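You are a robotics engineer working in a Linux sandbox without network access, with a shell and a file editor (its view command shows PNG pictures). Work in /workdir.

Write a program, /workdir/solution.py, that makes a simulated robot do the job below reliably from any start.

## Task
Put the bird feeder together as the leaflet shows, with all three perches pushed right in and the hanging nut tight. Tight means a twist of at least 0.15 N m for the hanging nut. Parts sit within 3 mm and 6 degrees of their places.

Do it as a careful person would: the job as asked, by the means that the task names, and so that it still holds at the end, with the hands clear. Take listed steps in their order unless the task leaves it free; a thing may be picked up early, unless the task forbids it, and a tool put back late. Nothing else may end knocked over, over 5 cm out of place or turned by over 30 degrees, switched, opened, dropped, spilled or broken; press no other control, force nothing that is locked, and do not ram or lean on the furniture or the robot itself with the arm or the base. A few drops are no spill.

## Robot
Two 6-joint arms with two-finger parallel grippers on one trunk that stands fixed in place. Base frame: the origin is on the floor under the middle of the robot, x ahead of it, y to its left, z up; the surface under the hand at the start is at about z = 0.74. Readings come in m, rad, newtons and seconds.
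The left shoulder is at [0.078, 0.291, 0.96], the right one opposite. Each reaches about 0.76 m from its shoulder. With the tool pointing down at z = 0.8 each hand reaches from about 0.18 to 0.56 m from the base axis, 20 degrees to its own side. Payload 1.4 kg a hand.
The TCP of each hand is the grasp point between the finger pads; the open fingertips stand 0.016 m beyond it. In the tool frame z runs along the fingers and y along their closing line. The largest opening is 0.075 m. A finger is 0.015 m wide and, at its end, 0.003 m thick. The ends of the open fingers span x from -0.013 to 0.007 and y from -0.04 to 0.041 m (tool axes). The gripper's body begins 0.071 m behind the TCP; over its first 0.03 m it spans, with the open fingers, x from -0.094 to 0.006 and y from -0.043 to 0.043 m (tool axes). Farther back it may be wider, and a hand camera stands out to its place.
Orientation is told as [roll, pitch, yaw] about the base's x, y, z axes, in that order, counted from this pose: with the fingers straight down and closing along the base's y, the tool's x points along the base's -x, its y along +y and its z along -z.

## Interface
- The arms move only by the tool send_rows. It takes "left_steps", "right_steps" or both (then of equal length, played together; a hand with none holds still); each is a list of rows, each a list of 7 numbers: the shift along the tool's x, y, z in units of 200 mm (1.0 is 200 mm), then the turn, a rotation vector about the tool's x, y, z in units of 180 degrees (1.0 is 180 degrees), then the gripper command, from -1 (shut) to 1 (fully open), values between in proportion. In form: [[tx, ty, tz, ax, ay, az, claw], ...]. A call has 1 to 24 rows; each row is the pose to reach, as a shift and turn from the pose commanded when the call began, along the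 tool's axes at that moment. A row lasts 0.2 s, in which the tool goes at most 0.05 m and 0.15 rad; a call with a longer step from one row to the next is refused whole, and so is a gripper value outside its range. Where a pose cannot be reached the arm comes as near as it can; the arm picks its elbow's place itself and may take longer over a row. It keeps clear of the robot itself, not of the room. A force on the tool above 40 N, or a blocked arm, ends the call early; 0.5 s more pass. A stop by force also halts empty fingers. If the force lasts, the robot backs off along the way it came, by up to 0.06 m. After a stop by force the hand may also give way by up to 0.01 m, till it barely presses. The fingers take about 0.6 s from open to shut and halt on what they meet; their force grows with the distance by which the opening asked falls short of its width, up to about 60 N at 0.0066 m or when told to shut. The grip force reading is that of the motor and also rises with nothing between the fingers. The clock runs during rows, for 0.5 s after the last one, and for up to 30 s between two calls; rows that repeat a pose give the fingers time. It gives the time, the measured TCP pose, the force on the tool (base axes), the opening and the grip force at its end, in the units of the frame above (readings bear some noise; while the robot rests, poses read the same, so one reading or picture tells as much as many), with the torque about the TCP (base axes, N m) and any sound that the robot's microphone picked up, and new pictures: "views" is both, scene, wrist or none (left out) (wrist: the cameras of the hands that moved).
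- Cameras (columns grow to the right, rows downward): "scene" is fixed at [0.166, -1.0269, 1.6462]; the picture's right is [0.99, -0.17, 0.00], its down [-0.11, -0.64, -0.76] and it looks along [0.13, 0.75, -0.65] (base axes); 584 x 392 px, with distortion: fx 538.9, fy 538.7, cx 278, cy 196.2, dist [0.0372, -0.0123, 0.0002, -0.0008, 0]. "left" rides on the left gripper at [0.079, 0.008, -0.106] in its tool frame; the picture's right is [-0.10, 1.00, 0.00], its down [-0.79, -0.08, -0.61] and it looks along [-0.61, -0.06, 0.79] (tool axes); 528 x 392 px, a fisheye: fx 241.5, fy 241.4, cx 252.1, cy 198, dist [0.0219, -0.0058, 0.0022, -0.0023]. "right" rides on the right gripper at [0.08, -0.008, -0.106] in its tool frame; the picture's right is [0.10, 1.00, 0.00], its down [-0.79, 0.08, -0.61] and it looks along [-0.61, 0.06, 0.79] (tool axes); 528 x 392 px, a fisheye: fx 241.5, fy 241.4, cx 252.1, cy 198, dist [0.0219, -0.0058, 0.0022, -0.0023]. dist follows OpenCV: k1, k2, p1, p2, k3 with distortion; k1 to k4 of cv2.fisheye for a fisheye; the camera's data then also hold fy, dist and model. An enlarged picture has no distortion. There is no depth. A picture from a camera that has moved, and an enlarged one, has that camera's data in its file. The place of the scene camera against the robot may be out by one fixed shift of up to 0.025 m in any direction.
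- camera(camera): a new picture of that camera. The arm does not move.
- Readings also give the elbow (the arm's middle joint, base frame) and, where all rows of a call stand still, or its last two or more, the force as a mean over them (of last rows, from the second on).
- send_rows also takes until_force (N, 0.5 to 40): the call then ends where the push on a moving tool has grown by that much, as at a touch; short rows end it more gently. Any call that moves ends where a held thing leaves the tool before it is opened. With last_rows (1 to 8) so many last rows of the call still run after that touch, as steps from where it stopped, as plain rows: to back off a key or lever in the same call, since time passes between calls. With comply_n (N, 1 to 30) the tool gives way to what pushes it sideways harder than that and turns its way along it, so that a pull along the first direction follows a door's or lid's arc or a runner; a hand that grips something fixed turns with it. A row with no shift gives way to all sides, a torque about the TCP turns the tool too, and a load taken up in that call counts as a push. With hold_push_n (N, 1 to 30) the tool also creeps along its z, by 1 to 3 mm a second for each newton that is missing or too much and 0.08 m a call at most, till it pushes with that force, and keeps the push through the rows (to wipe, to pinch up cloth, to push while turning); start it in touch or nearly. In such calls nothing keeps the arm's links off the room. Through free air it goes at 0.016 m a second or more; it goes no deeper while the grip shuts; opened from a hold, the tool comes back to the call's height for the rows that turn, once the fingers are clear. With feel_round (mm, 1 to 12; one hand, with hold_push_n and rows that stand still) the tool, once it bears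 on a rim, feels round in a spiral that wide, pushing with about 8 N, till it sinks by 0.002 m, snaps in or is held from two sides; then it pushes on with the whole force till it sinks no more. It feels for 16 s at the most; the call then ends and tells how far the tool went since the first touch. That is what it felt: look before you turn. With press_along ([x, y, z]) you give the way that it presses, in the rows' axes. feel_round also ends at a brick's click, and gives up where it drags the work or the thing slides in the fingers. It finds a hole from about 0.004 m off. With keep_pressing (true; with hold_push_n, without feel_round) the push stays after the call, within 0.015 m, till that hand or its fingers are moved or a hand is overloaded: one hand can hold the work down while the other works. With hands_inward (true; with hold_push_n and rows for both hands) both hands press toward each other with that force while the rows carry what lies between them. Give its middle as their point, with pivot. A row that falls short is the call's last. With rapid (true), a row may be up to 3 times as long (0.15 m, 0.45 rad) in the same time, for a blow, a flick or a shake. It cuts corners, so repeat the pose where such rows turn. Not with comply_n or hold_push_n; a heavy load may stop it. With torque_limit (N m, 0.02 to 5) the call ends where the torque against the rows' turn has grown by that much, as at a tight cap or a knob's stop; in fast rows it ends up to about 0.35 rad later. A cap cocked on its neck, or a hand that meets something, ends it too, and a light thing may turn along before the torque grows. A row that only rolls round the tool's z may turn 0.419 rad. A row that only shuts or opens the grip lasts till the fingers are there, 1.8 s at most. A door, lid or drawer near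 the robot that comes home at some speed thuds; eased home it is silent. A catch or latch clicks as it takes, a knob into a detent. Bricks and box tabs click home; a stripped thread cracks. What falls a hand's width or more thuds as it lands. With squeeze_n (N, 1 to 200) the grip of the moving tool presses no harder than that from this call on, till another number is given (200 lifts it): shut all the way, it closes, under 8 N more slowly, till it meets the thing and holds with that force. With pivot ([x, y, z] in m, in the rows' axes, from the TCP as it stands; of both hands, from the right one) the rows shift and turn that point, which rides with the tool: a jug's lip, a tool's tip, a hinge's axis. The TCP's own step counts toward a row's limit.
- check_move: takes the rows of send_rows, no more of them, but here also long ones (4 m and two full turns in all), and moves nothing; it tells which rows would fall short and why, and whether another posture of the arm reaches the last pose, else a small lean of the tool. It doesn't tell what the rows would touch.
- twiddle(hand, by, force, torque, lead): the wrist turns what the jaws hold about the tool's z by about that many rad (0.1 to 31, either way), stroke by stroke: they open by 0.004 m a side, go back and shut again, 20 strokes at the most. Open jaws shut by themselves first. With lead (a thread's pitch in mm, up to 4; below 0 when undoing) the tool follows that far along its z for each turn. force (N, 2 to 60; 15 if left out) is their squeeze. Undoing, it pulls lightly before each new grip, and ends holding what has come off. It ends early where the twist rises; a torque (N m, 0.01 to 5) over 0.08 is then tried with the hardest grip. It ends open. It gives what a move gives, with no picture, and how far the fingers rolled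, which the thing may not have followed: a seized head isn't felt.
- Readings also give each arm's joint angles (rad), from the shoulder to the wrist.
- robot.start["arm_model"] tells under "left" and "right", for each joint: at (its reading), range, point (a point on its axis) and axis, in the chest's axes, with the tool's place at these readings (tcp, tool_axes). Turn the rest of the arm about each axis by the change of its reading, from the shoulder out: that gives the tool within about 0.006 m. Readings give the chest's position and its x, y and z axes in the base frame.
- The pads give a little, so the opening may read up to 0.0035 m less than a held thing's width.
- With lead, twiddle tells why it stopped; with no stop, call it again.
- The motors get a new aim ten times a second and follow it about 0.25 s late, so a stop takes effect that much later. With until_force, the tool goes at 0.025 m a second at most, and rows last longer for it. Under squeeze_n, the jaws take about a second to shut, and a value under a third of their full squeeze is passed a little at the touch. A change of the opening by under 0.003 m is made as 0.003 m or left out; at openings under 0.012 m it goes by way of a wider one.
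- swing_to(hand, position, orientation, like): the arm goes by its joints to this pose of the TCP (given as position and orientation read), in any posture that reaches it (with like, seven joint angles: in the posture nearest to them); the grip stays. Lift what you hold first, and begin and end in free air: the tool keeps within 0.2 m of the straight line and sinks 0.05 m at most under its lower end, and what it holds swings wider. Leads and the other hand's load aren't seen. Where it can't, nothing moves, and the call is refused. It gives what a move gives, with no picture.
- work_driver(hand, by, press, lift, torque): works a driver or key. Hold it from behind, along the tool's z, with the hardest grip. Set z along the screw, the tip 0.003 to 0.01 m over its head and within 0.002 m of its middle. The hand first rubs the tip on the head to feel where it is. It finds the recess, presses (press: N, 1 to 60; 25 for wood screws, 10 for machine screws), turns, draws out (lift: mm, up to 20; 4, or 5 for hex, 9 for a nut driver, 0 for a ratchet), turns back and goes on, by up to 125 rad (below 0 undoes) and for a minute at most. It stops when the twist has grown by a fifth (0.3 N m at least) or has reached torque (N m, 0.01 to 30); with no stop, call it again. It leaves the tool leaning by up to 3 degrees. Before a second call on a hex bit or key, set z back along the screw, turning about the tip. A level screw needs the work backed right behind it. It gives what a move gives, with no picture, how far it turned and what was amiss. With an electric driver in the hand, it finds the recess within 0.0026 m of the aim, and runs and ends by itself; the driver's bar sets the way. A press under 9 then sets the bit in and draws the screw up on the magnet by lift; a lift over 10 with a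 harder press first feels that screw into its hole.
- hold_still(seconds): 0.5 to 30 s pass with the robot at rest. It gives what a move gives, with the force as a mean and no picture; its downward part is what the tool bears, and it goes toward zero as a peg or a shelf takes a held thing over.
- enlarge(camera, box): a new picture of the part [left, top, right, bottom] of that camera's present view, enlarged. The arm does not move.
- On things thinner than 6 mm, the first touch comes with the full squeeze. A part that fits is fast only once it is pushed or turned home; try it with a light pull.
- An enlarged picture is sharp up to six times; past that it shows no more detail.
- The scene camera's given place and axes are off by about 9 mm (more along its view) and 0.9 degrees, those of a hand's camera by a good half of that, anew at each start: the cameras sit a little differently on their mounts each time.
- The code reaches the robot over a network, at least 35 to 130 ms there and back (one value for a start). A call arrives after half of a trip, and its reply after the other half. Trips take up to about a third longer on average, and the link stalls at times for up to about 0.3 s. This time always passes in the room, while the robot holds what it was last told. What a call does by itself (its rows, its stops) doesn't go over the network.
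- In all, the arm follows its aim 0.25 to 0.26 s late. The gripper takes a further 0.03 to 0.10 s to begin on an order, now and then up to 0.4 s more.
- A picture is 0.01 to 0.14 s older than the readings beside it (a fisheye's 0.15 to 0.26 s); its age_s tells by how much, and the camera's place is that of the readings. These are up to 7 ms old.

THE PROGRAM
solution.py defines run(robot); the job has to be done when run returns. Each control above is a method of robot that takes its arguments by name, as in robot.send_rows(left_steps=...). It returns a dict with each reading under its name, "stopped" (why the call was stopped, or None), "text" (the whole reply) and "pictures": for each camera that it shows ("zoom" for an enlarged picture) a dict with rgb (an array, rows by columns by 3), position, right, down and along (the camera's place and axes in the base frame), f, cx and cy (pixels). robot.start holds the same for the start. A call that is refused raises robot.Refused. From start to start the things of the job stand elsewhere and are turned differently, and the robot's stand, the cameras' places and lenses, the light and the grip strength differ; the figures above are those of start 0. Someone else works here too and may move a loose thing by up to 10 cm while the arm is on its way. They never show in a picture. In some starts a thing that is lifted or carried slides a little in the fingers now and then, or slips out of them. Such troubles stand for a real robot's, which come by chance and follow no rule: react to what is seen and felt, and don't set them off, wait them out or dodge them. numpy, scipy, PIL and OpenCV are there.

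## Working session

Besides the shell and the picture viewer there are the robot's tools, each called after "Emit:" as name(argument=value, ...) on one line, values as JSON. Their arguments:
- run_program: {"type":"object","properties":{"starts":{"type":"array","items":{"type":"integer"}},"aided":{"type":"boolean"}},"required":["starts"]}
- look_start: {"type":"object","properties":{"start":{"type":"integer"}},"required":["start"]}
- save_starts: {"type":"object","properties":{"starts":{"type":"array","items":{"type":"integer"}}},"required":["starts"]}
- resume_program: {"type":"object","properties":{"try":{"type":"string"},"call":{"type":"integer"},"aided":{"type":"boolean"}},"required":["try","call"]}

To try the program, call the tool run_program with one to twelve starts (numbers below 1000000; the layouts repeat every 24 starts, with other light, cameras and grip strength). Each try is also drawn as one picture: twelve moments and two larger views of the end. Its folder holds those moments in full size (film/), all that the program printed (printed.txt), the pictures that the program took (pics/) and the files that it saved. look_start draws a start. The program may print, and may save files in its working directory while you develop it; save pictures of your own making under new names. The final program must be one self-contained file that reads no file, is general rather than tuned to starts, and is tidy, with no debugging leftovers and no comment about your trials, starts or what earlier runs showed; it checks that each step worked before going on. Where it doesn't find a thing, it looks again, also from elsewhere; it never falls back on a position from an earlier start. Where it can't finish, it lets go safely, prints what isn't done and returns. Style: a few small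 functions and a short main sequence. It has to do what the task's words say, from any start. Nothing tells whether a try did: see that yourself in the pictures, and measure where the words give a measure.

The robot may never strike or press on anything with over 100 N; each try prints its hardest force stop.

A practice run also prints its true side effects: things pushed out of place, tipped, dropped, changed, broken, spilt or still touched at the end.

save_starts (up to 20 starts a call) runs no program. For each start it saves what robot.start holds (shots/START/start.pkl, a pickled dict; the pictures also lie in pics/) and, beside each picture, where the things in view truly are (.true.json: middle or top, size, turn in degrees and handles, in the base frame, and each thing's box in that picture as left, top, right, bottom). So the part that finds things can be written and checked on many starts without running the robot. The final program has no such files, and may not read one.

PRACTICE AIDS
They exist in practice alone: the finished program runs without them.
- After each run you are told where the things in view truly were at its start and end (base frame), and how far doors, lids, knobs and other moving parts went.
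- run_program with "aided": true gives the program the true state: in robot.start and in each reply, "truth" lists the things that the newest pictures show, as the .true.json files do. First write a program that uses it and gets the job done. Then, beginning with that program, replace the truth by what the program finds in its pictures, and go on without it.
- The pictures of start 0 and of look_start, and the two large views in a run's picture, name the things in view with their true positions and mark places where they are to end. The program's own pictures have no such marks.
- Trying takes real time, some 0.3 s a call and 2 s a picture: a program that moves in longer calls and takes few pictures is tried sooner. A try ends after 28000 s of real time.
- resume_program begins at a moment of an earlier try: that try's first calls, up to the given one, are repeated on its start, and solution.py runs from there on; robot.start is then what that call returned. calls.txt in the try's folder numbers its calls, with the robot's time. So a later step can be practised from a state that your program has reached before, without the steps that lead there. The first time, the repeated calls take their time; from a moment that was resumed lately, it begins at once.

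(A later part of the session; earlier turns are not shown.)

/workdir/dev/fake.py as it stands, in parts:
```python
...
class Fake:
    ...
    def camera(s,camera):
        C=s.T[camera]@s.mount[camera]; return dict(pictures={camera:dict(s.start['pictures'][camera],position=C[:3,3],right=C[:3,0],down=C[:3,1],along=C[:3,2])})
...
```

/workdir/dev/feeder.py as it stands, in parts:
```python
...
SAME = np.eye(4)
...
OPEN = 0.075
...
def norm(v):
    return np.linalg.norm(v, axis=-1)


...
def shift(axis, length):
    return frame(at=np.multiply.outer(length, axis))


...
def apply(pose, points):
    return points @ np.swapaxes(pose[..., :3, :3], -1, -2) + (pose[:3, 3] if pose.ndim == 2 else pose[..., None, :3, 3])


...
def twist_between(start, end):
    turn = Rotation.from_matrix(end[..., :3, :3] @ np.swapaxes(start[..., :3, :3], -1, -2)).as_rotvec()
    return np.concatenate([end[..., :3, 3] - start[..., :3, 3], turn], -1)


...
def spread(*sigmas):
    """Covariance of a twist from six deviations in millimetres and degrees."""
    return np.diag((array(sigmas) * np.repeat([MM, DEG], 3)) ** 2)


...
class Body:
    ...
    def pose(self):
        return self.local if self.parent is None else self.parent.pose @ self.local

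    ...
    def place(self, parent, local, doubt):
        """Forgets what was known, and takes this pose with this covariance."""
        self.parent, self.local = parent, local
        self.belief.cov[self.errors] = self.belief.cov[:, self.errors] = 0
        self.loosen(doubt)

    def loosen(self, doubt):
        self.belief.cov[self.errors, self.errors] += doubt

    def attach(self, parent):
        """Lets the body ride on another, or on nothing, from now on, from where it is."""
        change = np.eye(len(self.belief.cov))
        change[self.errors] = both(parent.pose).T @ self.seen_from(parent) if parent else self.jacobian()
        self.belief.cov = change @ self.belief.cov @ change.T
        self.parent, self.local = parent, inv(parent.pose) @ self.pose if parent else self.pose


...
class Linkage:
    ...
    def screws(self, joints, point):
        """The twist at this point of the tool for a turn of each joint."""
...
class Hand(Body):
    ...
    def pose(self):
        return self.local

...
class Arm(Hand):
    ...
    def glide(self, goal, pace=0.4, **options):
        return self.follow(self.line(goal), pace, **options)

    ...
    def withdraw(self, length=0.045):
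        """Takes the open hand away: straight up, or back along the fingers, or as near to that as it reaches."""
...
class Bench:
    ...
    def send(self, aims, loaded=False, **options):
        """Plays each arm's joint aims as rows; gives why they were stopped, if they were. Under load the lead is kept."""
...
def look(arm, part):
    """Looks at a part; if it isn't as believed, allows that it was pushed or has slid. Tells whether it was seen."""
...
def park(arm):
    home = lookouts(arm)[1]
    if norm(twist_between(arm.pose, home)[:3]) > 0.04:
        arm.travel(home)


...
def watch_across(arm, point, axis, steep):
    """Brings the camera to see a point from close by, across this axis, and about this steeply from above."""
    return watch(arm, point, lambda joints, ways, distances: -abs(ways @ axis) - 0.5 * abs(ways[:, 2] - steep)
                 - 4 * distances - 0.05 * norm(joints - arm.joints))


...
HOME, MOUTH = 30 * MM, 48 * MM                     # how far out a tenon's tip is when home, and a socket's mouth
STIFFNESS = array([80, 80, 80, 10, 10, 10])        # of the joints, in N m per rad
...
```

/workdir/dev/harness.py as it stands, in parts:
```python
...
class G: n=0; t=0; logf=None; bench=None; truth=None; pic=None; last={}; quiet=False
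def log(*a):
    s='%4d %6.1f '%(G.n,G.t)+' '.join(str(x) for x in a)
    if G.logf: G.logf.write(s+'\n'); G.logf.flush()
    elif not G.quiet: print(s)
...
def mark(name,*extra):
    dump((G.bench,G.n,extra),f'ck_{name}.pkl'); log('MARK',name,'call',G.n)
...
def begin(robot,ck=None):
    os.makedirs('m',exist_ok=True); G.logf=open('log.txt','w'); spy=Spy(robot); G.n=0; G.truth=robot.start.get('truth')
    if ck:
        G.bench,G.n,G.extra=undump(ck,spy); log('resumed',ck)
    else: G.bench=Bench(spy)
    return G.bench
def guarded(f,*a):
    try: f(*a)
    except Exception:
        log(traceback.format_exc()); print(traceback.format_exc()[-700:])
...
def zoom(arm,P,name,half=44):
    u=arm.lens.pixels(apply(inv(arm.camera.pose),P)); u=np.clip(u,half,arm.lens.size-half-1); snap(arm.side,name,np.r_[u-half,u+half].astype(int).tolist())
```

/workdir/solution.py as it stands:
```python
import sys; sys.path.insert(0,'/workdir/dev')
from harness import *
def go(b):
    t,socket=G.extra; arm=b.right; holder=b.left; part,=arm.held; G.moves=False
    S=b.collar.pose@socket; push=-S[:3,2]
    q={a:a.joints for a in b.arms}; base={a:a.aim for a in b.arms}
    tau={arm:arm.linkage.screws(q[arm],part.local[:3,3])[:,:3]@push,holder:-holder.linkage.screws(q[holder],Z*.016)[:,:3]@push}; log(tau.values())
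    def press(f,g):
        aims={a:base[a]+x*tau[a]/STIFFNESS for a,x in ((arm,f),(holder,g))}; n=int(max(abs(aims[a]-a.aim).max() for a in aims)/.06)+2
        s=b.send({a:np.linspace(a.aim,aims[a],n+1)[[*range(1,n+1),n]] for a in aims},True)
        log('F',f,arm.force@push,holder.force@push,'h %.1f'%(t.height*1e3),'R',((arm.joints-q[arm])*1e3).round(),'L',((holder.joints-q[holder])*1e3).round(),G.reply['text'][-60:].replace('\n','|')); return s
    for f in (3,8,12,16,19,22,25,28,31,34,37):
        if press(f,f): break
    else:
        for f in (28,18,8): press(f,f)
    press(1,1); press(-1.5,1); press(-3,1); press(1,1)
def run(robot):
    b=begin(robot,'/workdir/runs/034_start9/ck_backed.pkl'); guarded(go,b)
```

```bash
cd /workdir && cat src/f_handle.py src/g_perch.py; cat dev/harness.py
```

```text
# ---------------------------------------------------------------- handling

ROUND = spin(Z, angles(18))
LIFT = shift(Z, 0.045)


class Grip:
    """Ways to hold a part: poses of the tool in its frame, turns that leave it the same, width, squeeze,
    and how much wider the fingers open."""

    def __init__(self, poses, turns, width, squeeze, slack=22):
        self.poses, self.turns, self.width, self.squeeze = poses, turns, width * MM, squeeze
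        self.gap = min((width + slack) * MM, OPEN)


def tip_grips(heights, tilts, yaws=0.0, across=SAME):
    """Poses of the tool that hold with the ends of the fingers at these heights of a part's axis."""
    return chain(shift(Z, array(heights) * MM), across, hand_poses(0 * Z, yaws, array(tilts) * DEG), shift(Z, -0.01))


GRIPS = {
    DISH: Grip(tip_grips((160, 177), (-30, -15, 0), angles(18)), SAME[None], 6, 60),
    CONE: Grip(tip_grips(9.5, (12, 16, 20)), ROUND, 38, 35),
    COLLAR: Grip(tip_grips(46, (12, 16, 20), angles(18)[:6]), THIRDS, 56, 40),
    PERCH: Grip(tip_grips(49.5, (-25, -15, -5, 5, 12), pi, inv(LYING)), spin(Z, angles(72)), 12, 60, 8),
}


def rate_ways(arm, part, way, holds):
    """The tool's poses along a part's way for each turn and hold, and their marks."""
    grip = GRIPS[part.kind]
    stations = way @ (grip.turns[:, None] @ holds)[:, :, None]
    return stations, arm.rate(stations, [grip.gap, grip.width], part)


def best_way(arm, part, way, hold):
    stations, marks = rate_ways(arm, part, way, hold[None])
    if marks.max() == 0:
        raise Trouble("the %s arm cannot reach the %s" % (arm.side, part.kind.name))
    return stations[marks.argmax(), 0]


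def from_over(pose):
    return array([LIFT, SAME]) @ pose


class Options:
    """The holds by which an arm can pick a part up."""

    def __init__(self, arm, part):
        holds = GRIPS[part.kind].poses
        marks = rate_ways(arm, part, from_over(part.pose), holds)[1].max(0)
        self.arm, self.part, self.holds, self.marks = arm, part, holds[marks > 0], marks[marks > 0]

    def best(self, way):
        """The best mark for bringing the part along this way, and the hold for it."""
        if not len(self.holds):
            return 0, None
        marks = self.marks * rate_ways(self.arm, self.part, way, self.holds)[1].max(0)
        return marks.max(), self.holds[marks.argmax()]


def grasp(arm, part, hold):
    """Shuts the hand on a part."""
    grip = GRIPS[part.kind]
    arm.grip(grip.gap)
    above, at = best_way(arm, part, from_over(part.pose), hold)
    chosen = inv(part.pose) @ at
    arm.travel(above)
    for height in (0.02, 0):
        if not look(arm, part):
            raise Trouble("cannot see the " + part.kind.name)
        arm.settle(shift(Z, height) @ part.pose @ chosen, 1.3 * MM + 0.1 * height)
    arm.grip(0, grip.squeeze)
    if abs(arm.gap - grip.width + 0.001) > 0.004:
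        raise Trouble("missed the " + part.kind.name)
    return chosen


def pick(arm, part, hold, lift=0.045):
    local = inv(grasp(arm, part, hold))
    part.place(arm, local, lever(local[:3, 3]) @ spread(2, 0.4, 2, 1, 2.5, 1) @ lever(local[:3, 3]).T)
    arm.settle(shift(Z, lift) @ arm.pose, 3 * MM)
    if not look(arm, part):
        raise Trouble("lost the " + part.kind.name)


class Track:
    """A straight way of a held part along the z of a frame fixed on another part; stations are heights on it."""

    def __init__(self, arm, part, base, frames, stations):
        self.arm, self.part, self.base, grip = arm, part, base, GRIPS[part.kind]
        ways = base.pose @ chain(frames, grip.turns)[:, None] @ shift(Z, array(stations))
        marks = arm.rate(ways @ inv(part.local), [grip.gap, grip.width], part)
        if marks.max() == 0:
            raise Trouble("the %s arm cannot bring the %s there" % (arm.side, part.kind.name))
        self.frame = chain(frames, grip.turns)[marks.argmax()]

    def tool(self, height):
        return self.base.pose @ self.frame @ shift(Z, height) @ inv(self.part.local)

    @property
    def height(self):
        return (inv(self.base.pose @ self.frame) @ self.part.pose)[2, 3]

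    def settle(self, height, within):
        self.arm.settle(self.tool(height), within, self.part.local[:3, 3], self.part.pose[:3, 2])

    def sink(self, stop):
        """Goes down in short steps as long as the part follows; tells whether it got there."""
        for height in np.r_[np.arange(self.height - 0.006, stop, -0.006), stop - 0.002, stop - 0.003]:
            self.arm.glide(self.tool(height), 0.25)
            if self.height < stop + 0.001 or self.height > height + 0.0045:
                break
        return self.height < stop + 0.002


def let_go(arm, part, parent):
    part.attach(parent)
    arm.grip(GRIPS[part.kind].gap)
    arm.withdraw()


def move(arm, part, hold, goal):
    """Sets a part down somewhere else on the board."""
    pick(arm, part, hold, 0.02)
    arm.travel(shift(Z, 0.02) @ goal @ inv(part.local))
    look(arm, part)
    arm.settle(shift(Z, 0.006) @ goal @ inv(part.local), 2 * MM)
    arm.glide(shift(Z, -0.002) @ goal @ inv(part.local), 0.15)
    let_go(arm, part, None)
    part.rest_again(3)
    if not look(arm, part):
        raise Trouble("lost the " + part.kind.name)


def free_places(bench, part, spots):
    """The poses for those spots (x, y, yaw) at which a part, with all that rides on it, would stand free on the board."""
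    load = [other for other in bench.parts if other.known and other.rides_on(part)]
    skin = apply(inv(part.pose), np.vstack([apply(other.pose, other.kind.skin) for other in load]))
    skin = np.vstack([skin * [share, share, 1] for share in (0.3, 0.65, 1)])
    on_board = (abs(spots[:, :2] - bench.board.mean(0)) < BOARD_SIZE / 2 - 0.8 * part.kind.bulk[0][1] - 0.01).all(1)
    poses = frame(spots[on_board] * [1, 1, 0] + Z * BOARD, spots[on_board] * Z)
    return poses[bench.distance(apply(poses, skin[skin[:, 2] < 0.09]), load, room=False).min(1, initial=1) > 0.012]


def arrange(bench, part, plan, good=0.3):
    """Moves a part to where the mark of a plan is best, unless that is good already. A plan is a tuple, mark first."""
    here, dice, carriers = part.local, np.random.default_rng(0), [Options(arm, part) for arm in bench.arms]
    best, chosen = 1.5 * plan()[0], None
    spots = dice.uniform([bench.board[0, 0], -0.3, -pi], [bench.board[1, 0], 0.3, pi], (900, 3))
    for _ in range(3 * int(best < 1.5 * good)):
        for goal in free_places(bench, part, spots):
            part.local = goal
            mark = plan()[0]
            for carrier in carriers * int(mark > best):
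                ease, hold = carrier.best(from_over(goal))
                if mark * ease ** 0.3 > best:
                    best, chosen = mark * ease ** 0.3, (carrier.arm, part, hold, goal)
        part.local = here
        if chosen:
            spots = dice.normal([*chosen[3][:2, 3], turned(Z, X, chosen[3][:3, 0])], [0.02, 0.02, 0.25], (50, 3))
    if chosen:
        park(chosen[0].other)
        move(*chosen)
    if plan()[0] == 0:
        raise Trouble("there is no room or reach for it")
    return plan()[1:]


# ---------------------------------------------------------------- the perches

HOME, MOUTH = 30 * MM, 48 * MM                     # how far out a tenon's tip is when home, and a socket's mouth
STIFFNESS = array([80, 80, 80, 10, 10, 10])        # of the joints, in N m per rad
BACKSTOPS = chain(shift(Z, -0.028), inv(LYING), spin(Z, array([-20, 0, 20]) * DEG), spin(Y, array([-40, -55]) * DEG),
                  FINGERS_DOWN, spin(Z, angles(8)), shift(Z, -0.016))


def backstop(arm, socket):
    """The mark and the pose, in the socket's frame, for shut fingertips against the collar behind a socket."""
    ways = array([LIFT @ socket @ shift(Z, -0.03), socket @ shift(Z, -0.014)]) @ BACKSTOPS[:, None]
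    marks = arm.rate(ways, [0], None)
    return marks.max(), BACKSTOPS[marks.argmax()]


def plan_perch(bench, options):
    taken = [perch.local[:3, 2] for perch in bench.perches if perch.parent is bench.collar]
    plans = [(0, None, None, None)]
    for socket in SOCKETS:
        for option in options * all(way @ socket[:3, 2] < 0.5 for way in taken):
            mark, hold = option.best(bench.collar.pose @ socket @ shift(Z, array([MOUTH + 0.012, HOME])))
            if mark > 0:
                plans.append((mark * backstop(option.arm.other, bench.collar.pose @ socket)[0], option.arm, hold, socket))
    return max(plans, key=lambda plan: plan[0])
"dev only: logs, checkpoints"
import sys,os,pickle,io,time,traceback,glob,json
import numpy as np, cv2
import feeder as F
from feeder import *
np.set_printoptions(precision=2,suppress=True,linewidth=220)
KINDS={k.name:k for k in (DISH,CONE,COLLAR,PERCH,TUBE,ROOF,NUT,ROD,TIPS)}
class G: n=0; t=0; logf=None; bench=None; truth=None; pic=None; last={}; quiet=False
def log(*a):
    s='%4d %6.1f '%(G.n,G.t)+' '.join(str(x) for x in a)
    if G.logf: G.logf.write(s+'\n'); G.logf.flush()
    elif not G.quiet: print(s)
F.log=log
class Spy:
    def __init__(s,robot): s._r=robot; s.start=robot.start; s.Refused=robot.Refused
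    def __getattr__(s,name):
        f=getattr(s._r,name)
        def call(**k):
            try: r=f(**k)
            except s._r.Refused as e:
                log('REFUSED',name,str(e)[:300]); raise
            G.n+=1; G.t=r.get('time',G.t); G.reply=r
            if r.get('truth'): G.truth=r['truth']
            if r.get('pictures'): G.pic={k:v for k,v in list(r['pictures'].values())[0].items() if k!='rgb'}
            txt=r.get('text','')
            extra=[l for l in txt.split('\n') if l and not l.startswith(('time','left_','right_','chest','truth')) and 'joints allow' not in l] if name not in('enlarge','camera') else []
            if G.gaps and name=='send_rows': log('   gaps',[(r[h+'_finger_gap'],r[h+'_gripper_force']) for h in('left','right')])
            if r.get('stopped') or (extra and G.verbose): log('  reply',name,r.get('stopped'),extra)
            return r
        return call
G.verbose=True; G.gaps=False
class Pk(pickle.Pickler):
    def persistent_id(s,o):
        if isinstance(o,F.Kind): return o.name
        if isinstance(o,Spy) or o is getattr(G.bench,'robot',0): return 'robot'
        if isinstance(o,np.ndarray) and o.ndim==3 and o.size>1e5: return 'none'
class Up(pickle.Unpickler):
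    def persistent_load(s,k): return s.robot if k=='robot' else None if k=='none' else KINDS[k]
def dump(o,f):
    with open(f,'wb') as h: Pk(h).dump(o)
def undump(f,robot=None):
    u=Up(open(f,'rb')); u.robot=robot; return u.load()
def mark(name,*extra):
    dump((G.bench,G.n,extra),f'ck_{name}.pkl'); log('MARK',name,'call',G.n)
def overlay(pic,kind,pose,hiding,pose0=None):
    im=np.clip(pic.rgb,0,255).astype(np.uint8); k=528/len(im); im=cv2.resize(im,(528,528),interpolation=cv2.INTER_CUBIC)
    for P,cols in ((pose0,((0,255,255),)*2),(pose,((255,0,0),(0,0,255)))):
        if P is None: continue
        e=Edges(pic,kind,P,hiding,(7 if P is pose else 14)/k)
        if len(e.points)==0: continue
        for u,o in zip(e.project(P)[0],e.outline): cv2.circle(im,tuple(np.round(((u+.5)*k-.5)*16).astype(int).tolist()),18,cols[0] if o else cols[1],-1,cv2.LINE_AA,4)
    return im
_fit,_measure=F.fit,F.measure
def fit_(picture,kind,pose,prior,doubt,blockers):
    r=_fit(picture,kind,pose,prior,doubt,blockers); G.last=dict(crop=picture,pose=r[0],info=r[1],agree=r[2],prior=prior,doubt=doubt,hiding=blockers,size=picture.size); return r
def measure_(arm,part,picture,*a,**k):
    if G.logf: dump((arm.bench,arm.side,arm.belief.bodies.index(part),G.pic,a),f'm/{G.n:04d}.pkl')
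    t=time.time(); ok=_measure(arm,part,picture,*a,**k); L=G.last
    tw=twist_between(L['prior'],L['pose']); w=both(arm.camera.pose)@tw*np.repeat([1e3,1/DEG],3)
    G.line='%s %s %s agree %.2f chi %.1f size %d'%(arm.side[0].upper(),part.kind.name,'ok' if ok else 'NO',L['agree'],tw@solve(L['doubt'],tw),L['size'])
    log('see',G.line,w.round(1),'%.1fs'%(time.time()-t))
    G.im=overlay(L['crop'],part.kind,L['pose'],L['hiding'],L['prior'])
    cv2.putText(G.im,'%d %s'%(G.n,G.line),(3,18),0,.55,(255,255,0),2)
    if G.logf: cv2.imwrite(f'm/{G.n:04d}.jpg',G.im[...,::-1])
    return ok
F.fit,F.measure=fit_,measure_
U=np.repeat([1e3,1/DEG],3)
def rel(a,c):
    J=both(c.pose).T@a.seen_from(c); return twist_between(SAME,inv(c.pose)@a.pose)*U, np.sqrt(np.diag(J@a.belief.cov@J.T))*U
def report(b):
    for a in b.arms:
        sd=np.sqrt(np.diag(b.belief.cov))
        log(a.side,'base',a.values[:3]*1e3,'off',a.values[3:9]/DEG,'sd',sd[a.errors][3:9]/DEG,'sag',a.values[9:15]/DEG,'cam',twist_between(a.mount,a.camera.local)*np.repeat([1e3,1/DEG],3),'sd',sd[a.camera.errors]*np.repeat([1e3,1/DEG],3))
    for p in b.parts: log(p.kind.name,p.known,(p.middle*1e3).round(1),'z axis',p.pose[:3,2],'yaw %.1f'%(np.arctan2(p.pose[1,0],p.pose[0,0])/DEG))
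    log('board',b.board.round(3).tolist())
def begin(robot,ck=None):
    os.makedirs('m',exist_ok=True); G.logf=open('log.txt','w'); spy=Spy(robot); G.n=0; G.truth=robot.start.get('truth')
    if ck:
        G.bench,G.n,G.extra=undump(ck,spy); log('resumed',ck)
    else: G.bench=Bench(spy)
    return G.bench
def guarded(f,*a):
    try: f(*a)
    except Exception:
        log(traceback.format_exc()); print(traceback.format_exc()[-700:])
def snap(cam,name,box=None):
    r=G.bench.robot.enlarge(camera=cam,box=box) if box else G.bench.robot.camera(camera=cam)
    cv2.imwrite(name+'.jpg',list(r['pictures'].values())[0]['rgb'][...,::-1])
def scene(P,size,name):
    if not hasattr(G,'sc'): G.sc=G.bench.robot.camera(camera='scene')['pictures']['scene']
    c=G.sc; x=array([c['right'],c['down'],c['along']])@(array(P)-c['position']); u=x[:2]/x[2]*c['f']+[c['cx'],c['cy']]; w=size*c['f']/x[2]/2
    box=[int(max(0,u[0]-w*1.3)),int(max(0,u[1]-w)),int(min(583,u[0]+w*1.3)),int(min(391,u[1]+w))]
    try: snap('scene',name,box)
    except Exception: pass
def load_pic(run,ref):
    for f in sorted(glob.glob(run+'/pics/*.json')):
        d=json.load(open(f))
        if 'f' in d and all(np.allclose(d[k],ref[k]) for k in ('f','cx','cy','position','age_s')): break
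    else: raise KeyError
    d['rgb']=cv2.imread(f[:-4]+'png')[...,::-1].copy(); return Picture(d)
def replay(run,n):
    b,side,i,ref,a=undump(f'{run}/m/{n:04d}.pkl'); arm=getattr(b,side); G.n=n
    return b,arm,b.belief.bodies[i],load_pic(run,ref),a
def tile(ims,cols=4,scale=.7,out='/workdir/pics/m.png'):
    ims=[cv2.resize(i,None,fx=scale,fy=scale,interpolation=cv2.INTER_AREA) for i in ims]
    h=max(i.shape[0] for i in ims);w=max(i.shape[1] for i in ims)
    W=np.zeros((h*((len(ims)+cols-1)//cols),w*cols,3),np.uint8)
    for k,i in enumerate(ims): W[k//cols*h:k//cols*h+i.shape[0],k%cols*w:k%cols*w+i.shape[1]]=i
    cv2.imwrite(out,W[...,::-1])
_glide=F.Arm.glide
def glide_(self,goal,*a,**k):
    q0=self.joints; tq=self.joints_for(goal); r=_glide(self,goal,*a,**k)
    if G.moves: log('   glide',self.side[0],'want',((tq-q0)*1e3).round(),'miss',((tq-self.joints)*1e3).round(),'lead',((self.aim-self.joints)*1e3).round(),(twist_between(self.pose,goal)*U).round(1))
    return r
F.Arm.glide=glide_; G.moves=True
def zoom(arm,P,name,half=44):
    u=arm.lens.pixels(apply(inv(arm.camera.pose),P)); u=np.clip(u,half,arm.lens.size-half-1); snap(arm.side,name,np.r_[u-half,u+half].astype(int).tolist())
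```

View /workdir/start0/pics/000_scene.png

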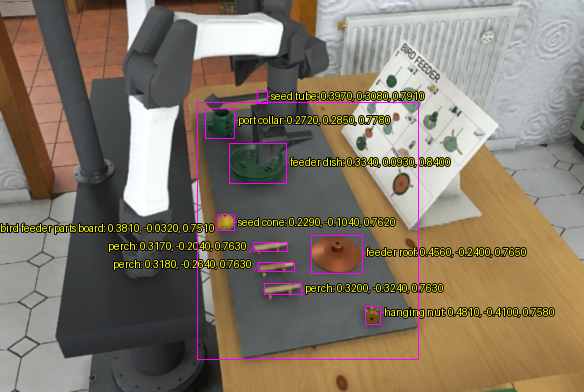

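```bash
cd /workdir && ls pics | head -80; ls runs; cat last.sh ov.py build.py dev/ed.py dev/fake.py; ls runs/022_start9 runs/026_start9 runs/034_start9
```

```text
m.png
m1.png
m2.png
scenes.png
003_start1
004_start1
005_start8
006_start1
006_start8
007_start1
007_start8
008_start13
008_start8
009_start8
010_start8
011_start9
012_start9
013_start9
014_start9
015_start9
016_start9
017_start9
018_start9
019_start9
020_start9
021_start9
022_start9
023_start9
024_start9
025_start9
026_start9
027_start9
028_start9
029_start9
030_start9
031_start9
032_start9
033_start9
034_start9
035_start9
#!/bin/bash
d=$(ls -d /workdir/runs/* | tail -1); echo $d; tail -n ${1:-200} $d/log.txt | cut -c1-${2:-200}
import sys,glob; sys.path.insert(0,'/workdir/dev')
from harness import tile,cv2
run=glob.glob('/workdir/runs/'+sys.argv[1])[0]; cols,scale=int(sys.argv[2]),float(sys.argv[3]); ims=[]
for a in sys.argv[4:]:
    f=f'{run}/m/{int(a):04d}.jpg' if a.isdigit() else (glob.glob(f'{run}/{a}')+glob.glob(f'{run}/{a}.jpg')+glob.glob(f'{run}/pics/{a}.png'))[0]
    im=cv2.imread(f)[...,::-1].copy()
    if not a.isdigit(): cv2.putText(im,a,(3,18),0,.55,(255,255,0),2)
    ims.append(im)
tile(ims,cols,scale)
import sys,glob
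src=''.join(open(f).read() for f in sorted(glob.glob('/workdir/src/[a-y]_*.py')))
open('/workdir/dev/feeder.py','w').write(src)
if 'final' in sys.argv: open('/workdir/solution.py','w').write(src)
def sub(f,*pairs):
    f='/workdir/'+f; s=open(f).read()
    for a,b in zip(pairs[::2],pairs[1::2]):
        assert a in s,(f,a); s=s.replace(a,b)
    open(f,'w').write(s)
def cut(f,a,b,new):
    f='/workdir/'+f; s=open(f).read(); i=s.index(a); j=s.index(b,i) if b else len(s); open(f,'w').write(s[:i]+new+s[j:])
"a kinematic stand-in for smoke tests"
from harness import *
class Fake:
    class Refused(Exception): pass
    def __init__(s,n):
        s.start=pickle.load(open(f'/workdir/shots/{n}/start.pkl','rb')); s.T={h:tool_pose(s.start,h) for h in('left','right')}; s.r=dict(s.start,stopped=None,text='',pictures={})
        s.mount={h:inv(s.T[h])@Picture(s.start['pictures'][h]).read_pose for h in s.T}
    def send_rows(s,**k):
        for h in s.T:
            if h+'_steps' in k:
                R=array(k[h+'_steps']); P=frame(R[:,:3]*.2,R[:,3:6]*pi); d=twist_between(np.r_[SAME[None],P[:-1]],P)
                assert len(R)<=24 and norm(d[:,:3]).max()<.05 and norm(d[:,3:]).max()<.15,(len(R),d)
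                s.T[h]=s.T[h]@P[-1]; s.r[h+'_position']=s.T[h][:3,3]; s.r[h+'_orientation']=Rotation.from_matrix(s.T[h][:3,:3]@FINGERS_DOWN[:3,:3]).as_euler('xyz'); s.r[h+'_finger_gap']=(R[-1,6]+1)/2*.075
        return s.r
    def camera(s,camera):
        C=s.T[camera]@s.mount[camera]; return dict(pictures={camera:dict(s.start['pictures'][camera],position=C[:3,3],right=C[:3,0],down=C[:3,1],along=C[:3,2])})
    def enlarge(s,camera,box):
        assert 0<=box[0]<box[2]<=528 and 0<=box[1]<box[3]<=392,box
        return dict(pictures={'zoom':s.camera(camera)['pictures'][camera]})
runs/022_start9:
calls.txt
ck_collar_done.pkl
ck_collar_held.pkl
ck_collar_in.pkl
ck_collar_over.pkl
ck_cone_done.pkl
film
film.png
log.txt
m
pics
printed.txt
solution.py

runs/026_start9:
calls.txt
ck_arranged.pkl
ck_perch_before.pkl
ck_perch_held.pkl
film
film.png
log.txt
m
pics
printed.txt
s0.jpg
s1.jpg
solution.py

runs/034_start9:
calls.txt
ck_backed.pkl
film
film.png
log.txt
m
pics
printed.txt
s0.jpg
solution.py
```

```bash
cd /workdir && cat runs/022_start9/solution.py; echo ------; cat runs/026_start9/solution.py; echo -----; cat runs/031_start9/solution.py; echo ----; cat runs/031_start9/log.txt | cut -c1-180 | head -70
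```

```text
import sys; sys.path.insert(0,'/workdir/dev')
from harness import *
def go(b):
    arm,part=b.left,b.cone
    g=Grip(tip_grips(9.5,(12,16,20)),ROUND,38,35)
    let_go(arm,part,g,b.dish); part.place(b.dish,shift(Z,FLOOR),spread(1,1,3,1,1,1)); look(arm,part); look(arm,b.dish); log(*rel(part,b.dish)); mark('cone_done')
    part=b.collar; part.known=False; sweep(b,[part])
    g=Grip(tip_grips(46,(12,16,20),angles(18)[:6]),THIRDS,56,40)
    m=rate_holds(arm,part,g,b.dish.pose@shift(Z,array([.189,.1,.012]))); log('marks',m)
    pick(arm,part,g,g.poses[m.argmax()]); log('gap',arm.gap); mark('collar_held')
    t=Track(arm,part,g,b.dish,SAME,[.189,.1,.012])
    arm.travel(t.tool(.195)); look(arm,part); look(arm,b.dish); look(arm,b.rod)
    arm.glide(t.tool(.05)); look(arm,part); look(arm,b.dish); log(*rel(part,b.dish)); mark('collar_over')
    t.settle(.029,.8*MM); log(*rel(part,b.dish)); log('sunk',t.sink(FLOOR)); look(arm,part); look(arm,b.dish); log(*rel(part,b.dish)); mark('collar_in')
    let_go(arm,part,g,b.dish); look(arm,part); look(arm,b.dish); log(*rel(part,b.dish)); park(arm); mark('collar_done')
    arm=b.right; watch(arm,b.perches[0].middle,Y,.17); look(arm,b.perches[0]); arm.travel(hand_poses(b.perches[0].middle+[0,0,.05],0,0)[0]); look(arm,b.perches[0])
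def run(robot):
    b=begin(robot,'/workdir/runs/021_start9/ck_cone60.pkl'); guarded(go,b)
------
import sys; sys.path.insert(0,'/workdir/dev')
from harness import *
def go(b):
    b.cradles=[(p.pose@shift(X,.009),.011,z*MM,(z+6)*MM) for p in b.perches for z in (20,60.5)]
    part=min(b.perches,key=lambda p:-p.pose[1,3]); park(b.right)
    o=[Options(a,part) for a in b.arms]
    arm,hold,socket=arrange(b,b.dish,lambda:plan_perch(b,o)); log('moved',b.dish.pose[:3,3]); look(b.right,b.collar); mark('arranged')
    park(arm.other); pick(arm,part,hold); log('gap',arm.gap); mark('perch_held')
    t=Track(arm,part,b.collar,socket,[.06,.03])
    arm.travel(t.tool(.065)); look(arm,part); look(arm,b.dish); look(arm,b.collar); log(*rel(part,b.collar))
    t.settle(.053,.8*MM); look(arm,part); look(arm,b.collar); log(twist_between(t.frame,inv(b.collar.pose)@part.pose)*U); mark('perch_before',t,socket)
    scene(b.collar.middle,.2,'s0')
    t.settle(.052,.8*MM)
    for h in (.046,.04,.034,.028):
        arm.glide(t.tool(h),.25); log('h',h,t.height,arm.force,(arm.aim-arm.joints)*1e3)
        b.dish.loosen(spread(2,2,0,0,0,2)); look(arm,part); look(arm,b.collar); log(t.height,b.dish.pose[:3,3]*1e3,twist_between(t.frame,inv(b.collar.pose)@part.pose)*U)
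    scene(b.collar.middle,.2,'s1')
def run(robot):
    b=begin(robot,'/workdir/runs/022_start9/ck_collar_done.pkl'); guarded(go,b)
-----
import sys; sys.path.insert(0,'/workdir/dev')
from harness import *
def go(b):
    arm=b.right; holder=b.left; part,=arm.held; G.moves=False; G.gaps=True; holder.grip(0)
    _,_,socket=plan_perch(b,[type('O',(),dict(arm=arm,best=lambda s,way:(rate_ways(arm,part,way,inv(part.local)[None])[1].max(),None)))()])[1:]
    t=Track(arm,part,b.collar,socket,[.06,.03]); S=b.collar.pose@socket
    st=lambda:log(twist_between(SAME,inv(b.collar.pose@t.frame)@part.pose)*U,(np.sqrt(np.diag((J:=both(part.pose).T@part.seen_from(b.collar))@b.belief.cov@J.T))*U))
    t0=time.time(); watch_near(arm,b.collar.middle+.02*Z,t.tool(.05)); log('t',time.time()-t0,arm.joints-arm.joints_for(t.tool(.05))); look(arm,b.dish); look(arm,b.collar); look(arm,part)
    arm.travel(t.tool(.065)); t.settle(.054,1.5*MM); st(); log(watch_across(holder,apply(S,Z*.055),S[:3,2],.6))
    look(holder,b.dish); look(holder,b.collar); look(holder,part); st()
    t.settle(.051,.8*MM); look(holder,part); st(); mark('perch_before',t,socket)
    for h in (.046,.042,.038,.034):
        arm.glide(t.tool(h),.25); log('h',h,t.height,arm.force)
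        b.dish.loosen(spread(1,1,0,0,0,1)); look(holder,part); look(holder,b.collar); st(); log(b.dish.pose[:3,3]*1e3)
        if h==.042: mark('perch_in',t,socket)
def run(robot):
    b=begin(robot,'/workdir/runs/026_start9/ck_perch_held.pkl'); guarded(go,b)
----
 166    0.0 resumed /workdir/runs/026_start9/ck_perch_held.pkl
 167  299.8    gaps [(0.0, 30.1), (0.0105, 51.9)]
 168  305.0    gaps [(0.0, 30.0), (0.0105, 51.6)]
 169  307.2    gaps [(0.0, 30.7), (0.0105, 51.8)]
 169  307.2 t 9.73407506942749 [ 0.23 -0.24 -0.05  0.27 -0.07  0.08]
 170  307.2 see R dish ok agree 0.85 chi 16.9 size 200 [ 3.2  2.5 -3.5  0.1  0.6  1.5] 0.4s
 171  307.2 see R collar ok agree 0.59 chi 18.1 size 200 [ 0.2  0.3  1.  -0.2  0.1  3.4] 0.6s
 172  307.2 see R perch ok agree 0.94 chi 0.4 size 200 [ 0.2  0.1 -0.  -0.   0.  -0.2] 0.2s
 173  313.2    gaps [(0.0, 29.9), (0.0105, 51.9)]
 174  314.2    gaps [(0.0, 30.0), (0.0105, 52.2)]
 175  315.2    gaps [(0.0, 30.1), (0.0105, 51.5)]
 176  316.2    gaps [(0.0, 29.9), (0.0105, 51.3)]
 176  316.2 [ 0.08  0.59 54.44  0.02  0.16 -0.25] [0.99 1.31 1.11 0.39 0.35 0.96]
 177  320.7    gaps [(0.0, 30.1), (0.0105, 52.4)]
 177  320.7 True
 178  320.7 see L dish ok agree 0.83 chi 11.1 size 120 [-5.7  0.7 -2.4  0.   0.3  0. ] 0.3s
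 179  320.7 see L collar ok agree 0.58 chi 28.0 size 200 [-1.7 -0.3  2.4  0.   0.   1.2] 0.9s
 180  320.7 see L perch ok agree 0.85 chi 1.7 size 176 [ 0.2 -0.9  1.1 -0.  -0.1 -0.2] 0.3s
 180  320.7 [-0.16  0.66 55.43  0.78 -0.29 -0.09] [0.54 0.54 0.47 0.3  0.28 0.94]
 181  323.7    gaps [(0.0, 30.2), (0.0105, 52.0)]
 182  323.7 see L perch ok agree 0.92 chi 2.5 size 178 [ 1.  -0.7  0.3  0.  -0.  -0.1] 0.3s
 182  323.7 [-0.23 -0.29 51.6  -0.34  0.61 -0.13] [0.52 0.55 0.49 0.28 0.27 0.94]
 182  323.7 MARK perch_before call 182
 183  325.1    gaps [(0.0, 29.2), (0.0105, 52.0)]
 183  325.1 h 0.046 0.045785847676900665 [-1.1 -0.9  0.3]
 184  325.1 see L perch ok agree 0.94 chi 0.5 size 182 [ 0.6 -0.3 -0.4  0.   0.  -0.1] 0.2s
 185  325.1 see L collar ok agree 0.82 chi 10.3 size 200 [-2.3  0.5  0.6  0.2  0.1  2.5] 0.8s
 185  325.1 [-0.38 -2.08 46.62  2.28 -1.17 -0.06] [0.57 0.6  0.48 0.32 0.27 0.94]
 185  325.1 [468.4   24.27 748.99]
 186  328.2    gaps [(0.0, 30.1), (0.0105, 52.0)]
 186  328.2 h 0.042 0.0412318533779745 [-1.6 -1.6 -0.3]
 187  328.2 see L perch ok agree 0.95 chi 0.6 size 184 [ 0.7 -0.4 -0.1  0.  -0.  -0.1] 0.3s
 188  328.2 see L collar ok agree 0.81 chi 2.6 size 200 [-1.1  0.5  0.3  0.1  0.1  0.9] 0.7s
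 188  328.2 [ 0.4  -0.17 42.1   1.   -0.52  0.02] [0.57 0.59 0.49 0.3  0.26 0.94]
 188  328.2 [467.95  24.73 748.99]
 188  328.2 MARK perch_in call 188
 189  330.6    gaps [(0.0, 29.9), (0.0105, 51.7)]
 189  330.6 h 0.038 0.037249307878228555 [-1.9 -2.   0.8]
 190  330.6 see L perch ok agree 0.93 chi 0.8 size 188 [ 0.7  0.1  0.1  0.1 -0.  -0.1] 0.2s
 191  330.6 see L collar ok agree 0.81 chi 1.1 size 200 [-0.4  0.3  0.3  0.1  0.1  0.3] 0.6s
 191  330.6 [ 0.44 -0.24 37.46 -0.13 -0.18  0.02] [0.56 0.58 0.5  0.3  0.26 0.94]
 191  330.6 [467.92  24.93 748.99]
 192  332.8    gaps [(0.0, 29.7), (0.0105, 52.1)]
 192  332.8 h 0.034 0.031989502517710405 [-1.4 -0.9  0.5]
 193  332.8 see L perch ok agree 0.93 chi 0.5 size 190 [ 0.2  0.1 -0.3  0.   0.  -0. ] 0.1s
 194  332.8 see L collar ok agree 0.79 chi 0.9 size 200 [-0.5 -0.2  0.3  0.   0.1  0. ] 0.8s
 194  332.8 [-0.08  0.22 31.83 -0.4  -0.06  0.02] [0.55 0.58 0.5  0.3  0.26 0.94]
 194  332.8 [467.89  24.77 748.99]
```

View /workdir/runs/034_start9/film.png

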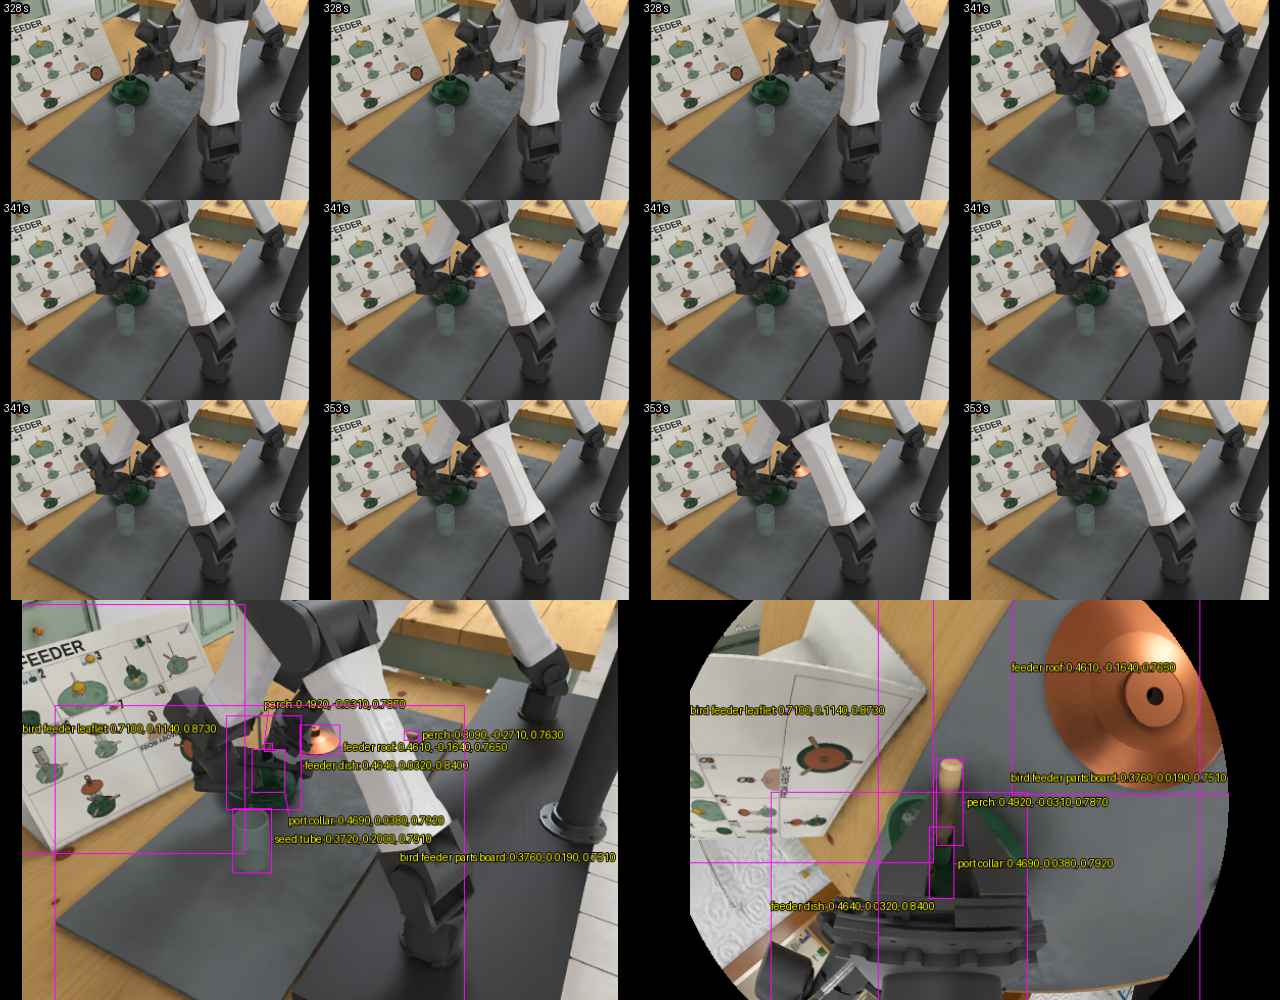

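```bash
cd /workdir && cat shots/9/pics/*scene.true.json | head -c 1500; echo; cat runs/035_start9/log.txt | cut -c1-220; cat runs/033_start9/log.txt | cut -c1-200; cat runs/034_start9/solution.py
```

```text
{"time_s": 0.0, "things": [{"name": "feeder dish", "centre": [0.296, 0.043, 0.84], "size": [0.146, 0.146, 0.182], "yaw": 131.0, "tilt": 0, "foot_top_z": [0.749, 0.931], "box": [270, 127, 354, 241]}, {"name": "seed cone", "centre": [0.241, 0.199, 0.762], "size": [0.038, 0.036, 0.027], "yaw": -175.0, "tilt": 0, "foot_top_z": [0.749, 0.776], "box": [286, 269, 311, 294]}, {"name": "port collar", "centre": [0.27, 0.307, 0.778], "size": [0.091, 0.079, 0.059], "yaw": 85.0, "tilt": 0, "foot_top_z": [0.749, 0.808], "box": [218, 288, 283, 356]}, {"name": "perch", "centre": [0.308, -0.151, 0.763], "size": [0.012, 0.012, 0.074], "yaw": -90.0, "tilt": 90, "foot_top_z": [0.757, 0.769], "box": [332, 149, 367, 164]}, {"name": "perch", "centre": [0.309, -0.211, 0.763], "size": [0.012, 0.012, 0.074], "yaw": -90.0, "tilt": 90, "foot_top_z": [0.757, 0.769], "box": [343, 136, 370, 148]}, {"name": "perch", "centre": [0.309, -0.271, 0.763], "size": [0.012, 0.012, 0.074], "yaw": -90.0, "tilt": 90, "foot_top_z": [0.757, 0.769], "box": [354, 123, 370, 132]}, {"name": "seed tube", "centre": [0.372, 0.2, 0.791], "size": [0.055, 0.055, 0.085], "yaw": -163.0, "tilt": 0, "foot_top_z": [0.749, 0.834], "box": [206, 204, 244, 267]}, {"name": "feeder roof", "centre": [0.461, -0.164, 0.765], "size": [0.11, 0.11, 0.033], "yaw": -109.0, "tilt": 0, "foot_top_z": [0.749, 0.782], "box": [260, 122, 311, 152]}, {"name": "hanging nut", "centre": [0.42, -0.306, 0.758], "size": [0.031, 0.026, 0.043], "yaw": -112.0, "tilt
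 196    0.0 resumed /workdir/runs/034_start9/ck_backed.pkl
 196    0.0 dict_values([array([ 0.51, -0.03, -0.07, -0.04, -0.18,  0.  ]), array([ 0.26, -0.12, -0.24, -0.13, -0.07,  0.03])])
 197  342.4 F 3 -2.4050304089095835 3.631176081188762 h 27.7 R [ 2. -1. -4.  9. -6.  4.] L [ 4. -1. -2. -1.  3.  4.] st axes: [[1.0, 0.0, 0.0], [0.0, 1.0, 0.0], [0.0, 0.0, 1.0]]
 198  343.8 F 8 -8.904175951076496 8.879220167746823 h 25.6 R [  5.  -1.  -5.   9. -11.   5.] L [ 4. -0. -4. -2. -1.  5.] st axes: [[1.0, 0.0, 0.0], [0.0, 1.0, 0.0], [0.0, 0.0, 1.0]]
 199  345.2 F 12 -12.262696112481295 12.047903969137817 h 23.9 R [  7.  -1.  -5.   8. -14.   5.] L [ 5.  0. -3. -6. -2.  8.] st axes: [[1.0, 0.0, 0.0], [0.0, 1.0, 0.0], [0.0, 0.0, 1.0]]
 200  346.6 F 16 -15.421678310274228 15.84683341483958 h 22.2 R [  9.  -1.  -6.   8. -17.   6.] L [  7.  -1.  -1. -11.  -4.  10.] st axes: [[1.0, 0.0, 0.0], [0.0, 1.0, 0.0], [0.0, 0.0, 1.0]]
 201  347.8 F 19 -17.184591687097726 18.448098457885582 h 20.8 R [ 11.  -2.  -6.   8. -18.   7.] L [  9.  -1.  -4. -10.  -4.   9.] st axes: [[1.0, 0.0, 0.0], [0.0, 1.0, 0.0], [0.0, 0.0, 1.0]]
 202  349.5   reply send_rows stopped in row 3 (right hand): the arm was blocked; the commanded pose is now the measured one ['stops so far: 1', 'stopped in row 3 (right hand): the arm was blocked; the commanded pose is 
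 202  349.5 F 22 -1.2035287493746913 -0.1932746911746658 h 29.8 R [15. -0. -4. 17. 40.  6.] L [ 9.  1. -4. 41. 28. -8.]  arm was blocked; the commanded pose is now the measured one
 203  350.7   reply send_rows None ['stops so far: 1']
 203  350.7 F 1 -1.5816211518333 2.788987158087125 h 29.1 R [ -5.  -1.  -1.   5. -19.   4.] L [ 3.  1. -2. -8. -1. 13.] 0.0, 0.0], [0.0, 1.0, 0.0], [0.0, 0.0, 1.0]]|stops so far: 1
 204  351.9   reply send_rows None ['stops so far: 1']
 204  351.9 F -1.5 0.31982970029985386 3.2264920386269074 h 31.4 R [ -9.  -0.  -2.   7. -16.   6.] L [  3.   1.  -1. -10.  -1.  13.] 0.0, 0.0], [0.0, 1.0, 0.0], [0.0, 0.0, 1.0]]|stops so far: 1
 205  353.1   reply send_rows None ['stops so far: 1']
 205  353.1 F -3 -1.164108945097906 3.228183434605052 h 36.4 R [-15.  -1.   1.   4.  -5.   6.] L [  3.   2.  -2. -10.  -2.  13.] 0], [0.0, 1.0, -0.0001], [0.0, 0.0001, 1.0]]|stops so far: 1
 206  354.6   reply send_rows None ['stops so far: 1']
 206  354.6 F 1 -1.5569215998844403 3.278716083800967 h 29.2 R [ -9.  -2.   1.   3. -28.   7.] L [  3.   2.  -2. -10.  -2.  13.] 0.0, 0.0], [0.0, 1.0, 0.0], [0.0, 0.0, 1.0]]|stops so far: 1
 190    0.0 resumed /workdir/runs/032_start9/ck_perch_deep.pkl
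 191  332.6 F 2 [-0.88  0.5  27.94 -0.25  0.24 -0.16] -1.8791569732082833
 193  334.5 F 8 [-1.48  0.34 24.9  -0.53  0.62 -0.24] -7.548134609361527
 195  336.5 F -3 [ 0.65  1.16 40.03  0.55 -2.35 -0.26] 0.4864809823260337
 197  338.5 F 0 [-0.26  0.43 32.    0.04 -0.91 -0.33] -0.5958112373900497
 199  340.4 F 6 [-1.37  0.21 25.55 -0.36  0.5  -0.31] -5.726805611031766
 201  342.3 F 10 [-2.87 -0.28 13.46 -1.34  2.63 -0.2 ] -7.183375952345958
 203  342.3 see L collar ok agree 0.80 chi 38.8 size 200 [-6.3 11.1  0.1 -0.1 -0.   0.8] 0.8s
 203  342.3 [462.56  35.44 748.99]
 204  345.5 F 12 [-2.76  0.21 24.34 -0.75  2.52 -0.22] -9.172599811470933
 206  345.5 see L collar ok agree 0.81 chi 1.5 size 200 [-0.9  0.2  0.5 -0.1  0.   0. ] 0.7s
 206  345.5 [462.02  35.95 748.99]
 207  348.4 F 14 [-2.69  0.07 24.03 -0.91  2.62 -0.11] -11.358809012057199
 209  348.4 see L collar ok agree 0.80 chi 0.3 size 200 [-0.5  0.   0.2 -0.1  0.   0.1] 0.8s
 209  348.4 [461.71  36.11 748.99]
 210  351.3 F 2 [-1.34  0.16 30.19 -0.48  1.63 -0.31] -0.033789546184788445
 212  353.2 F -3 [ 1.64  0.55 56.36  1.6  -3.16 -0.57] 0.28895862899673436
import sys; sys.path.insert(0,'/workdir/dev')
from harness import *
def go(b):
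    t,socket=G.extra; arm=b.right; holder=b.left; part,=arm.held; G.moves=False
    S=b.collar.pose@socket; m,P=backstop(holder,S); log(m,P.round(2))
    holder.travel(LIFT@S@shift(Z,-.03)@P); look(holder,b.collar); S=b.collar.pose@socket; holder.settle(S@shift(Z,-.01)@P,1.5*MM); look(holder,b.collar); S=b.collar.pose@socket
    holder.glide(S@shift(Z,-.002)@P,.2); push=-S[:3,2]; mark('backed',t,socket); scene(b.collar.middle,.25,'s0')
    q={a:a.joints for a in b.arms}; base={a:a.aim for a in b.arms}
    tau={arm:arm.linkage.screws(q[arm],part.local[:3,3])[:,:3]@push,holder:-holder.linkage.screws(q[holder],Z*.016)[:,:3]@push}; log(tau.values())
    def press(f,g):
        aims={a:base[a]+x*tau[a]/STIFFNESS for a,x in ((arm,f),(holder,g))}; n=int(max(abs(aims[a]-a.aim).max() for a in aims)/.06)+2
        s=b.send({a:np.linspace(a.aim,aims[a],n+1)[[*range(1,n+1),n]] for a in aims},True)
        log('F',f,arm.force@push,holder.force@push,'h %.1f'%(t.height*1e3),'R',((arm.joints-q[arm])*1e3).round(),'L',((holder.joints-q[holder])*1e3).round()); return s
    for f in (3,10,15,20,25,30,35):
        if press(f,f): break
        if f>=15:
            if f==30: scene(b.collar.middle,.25,'s1')
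            press(1,1); press(-1.5,1); press(1,1)
def run(robot):
    b=begin(robot,'/workdir/runs/032_start9/ck_perch_deep.pkl'); guarded(go,b)
```

```bash
cd /workdir && python3 build.py && cat > solution.py <<'EOF'
import sys; sys.path.insert(0,'/workdir/dev')
from harness import *
def truth(b):
    for cam in ('scene','right'):
        b.robot.camera(camera=cam)
        T={}
        for t in G.truth if isinstance(G.truth,list) else G.truth['things']: T.setdefault(t['name'],[]).append(t)
        if 'feeder dish' in T and 'perch' in T:
            d=array(T['feeder dish'][0]['centre']); p=min(T['perch'],key=lambda t:norm(array(t['centre'])-d))
            log('   truth',cam,d*1e3,array(p['centre'])*1e3,'tip r %.1f'%(norm((p['centre']-d)[:2])*1e3-37),p['tilt'],p['foot_top_z'],T.get('port collar',[{}])[0].get('centre'))
            return
def go(b):
    t,socket=G.extra; arm=b.right; holder=b.left; part,=arm.held; G.moves=False
    S=b.collar.pose@socket; push=-S[:3,2]
    q={a:a.joints for a in b.arms}; base={a:a.aim for a in b.arms}
    tau={arm:arm.linkage.screws(q[arm],part.local[:3,3])[:,:3]@push,holder:-holder.linkage.screws(q[holder],Z*.016)[:,:3]@push}; log(tau.values())
    def press(f,g):
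        aims={a:base[a]+x*tau[a]/STIFFNESS for a,x in ((arm,f),(holder,g))}; n=int(max(abs(aims[a]-a.aim).max() for a in aims)/.06)+2
        s=b.send({a:np.linspace(a.aim,aims[a],n+1)[[*range(1,n+1),n]] for a in aims},True)
        log('F',f,arm.force@push,holder.force@push,'h %.1f'%(t.height*1e3)); truth(b); return s
    truth(b)
    for f in (3,8,13,18,8,3):
        if press(f,f): break
    arm.claw=2*.02/OPEN-1
    b.send({arm:[arm.aim]*3},True); truth(b)
    arm.aim=arm.joints; holder.aim=holder.joints
    part.attach(b.collar); arm.withdraw(); truth(b)
    holder.glide(shift(push,.015)@holder.pose,.3); holder.withdraw(); truth(b)
    park(holder); watch_across(arm,apply(S,Z*.05),S[:3,2],.5); b.dish.loosen(spread(2,2,0,0,0,2)); part.place(b.collar,socket@shift(Z,HOME),spread(2,2,1,2,2,2))
    look(arm,b.dish); look(arm,b.collar); look(arm,part); log(twist_between(SAME,inv(b.collar.pose@socket)@part.pose)*U)
    zoom(arm,apply(S,Z*.048),'z0'); mark('perch1')
def run(robot):
    b=begin(robot,'/workdir/runs/034_start9/ck_backed.pkl'); guarded(go,b)
EOF
```

```text
(no output)
```

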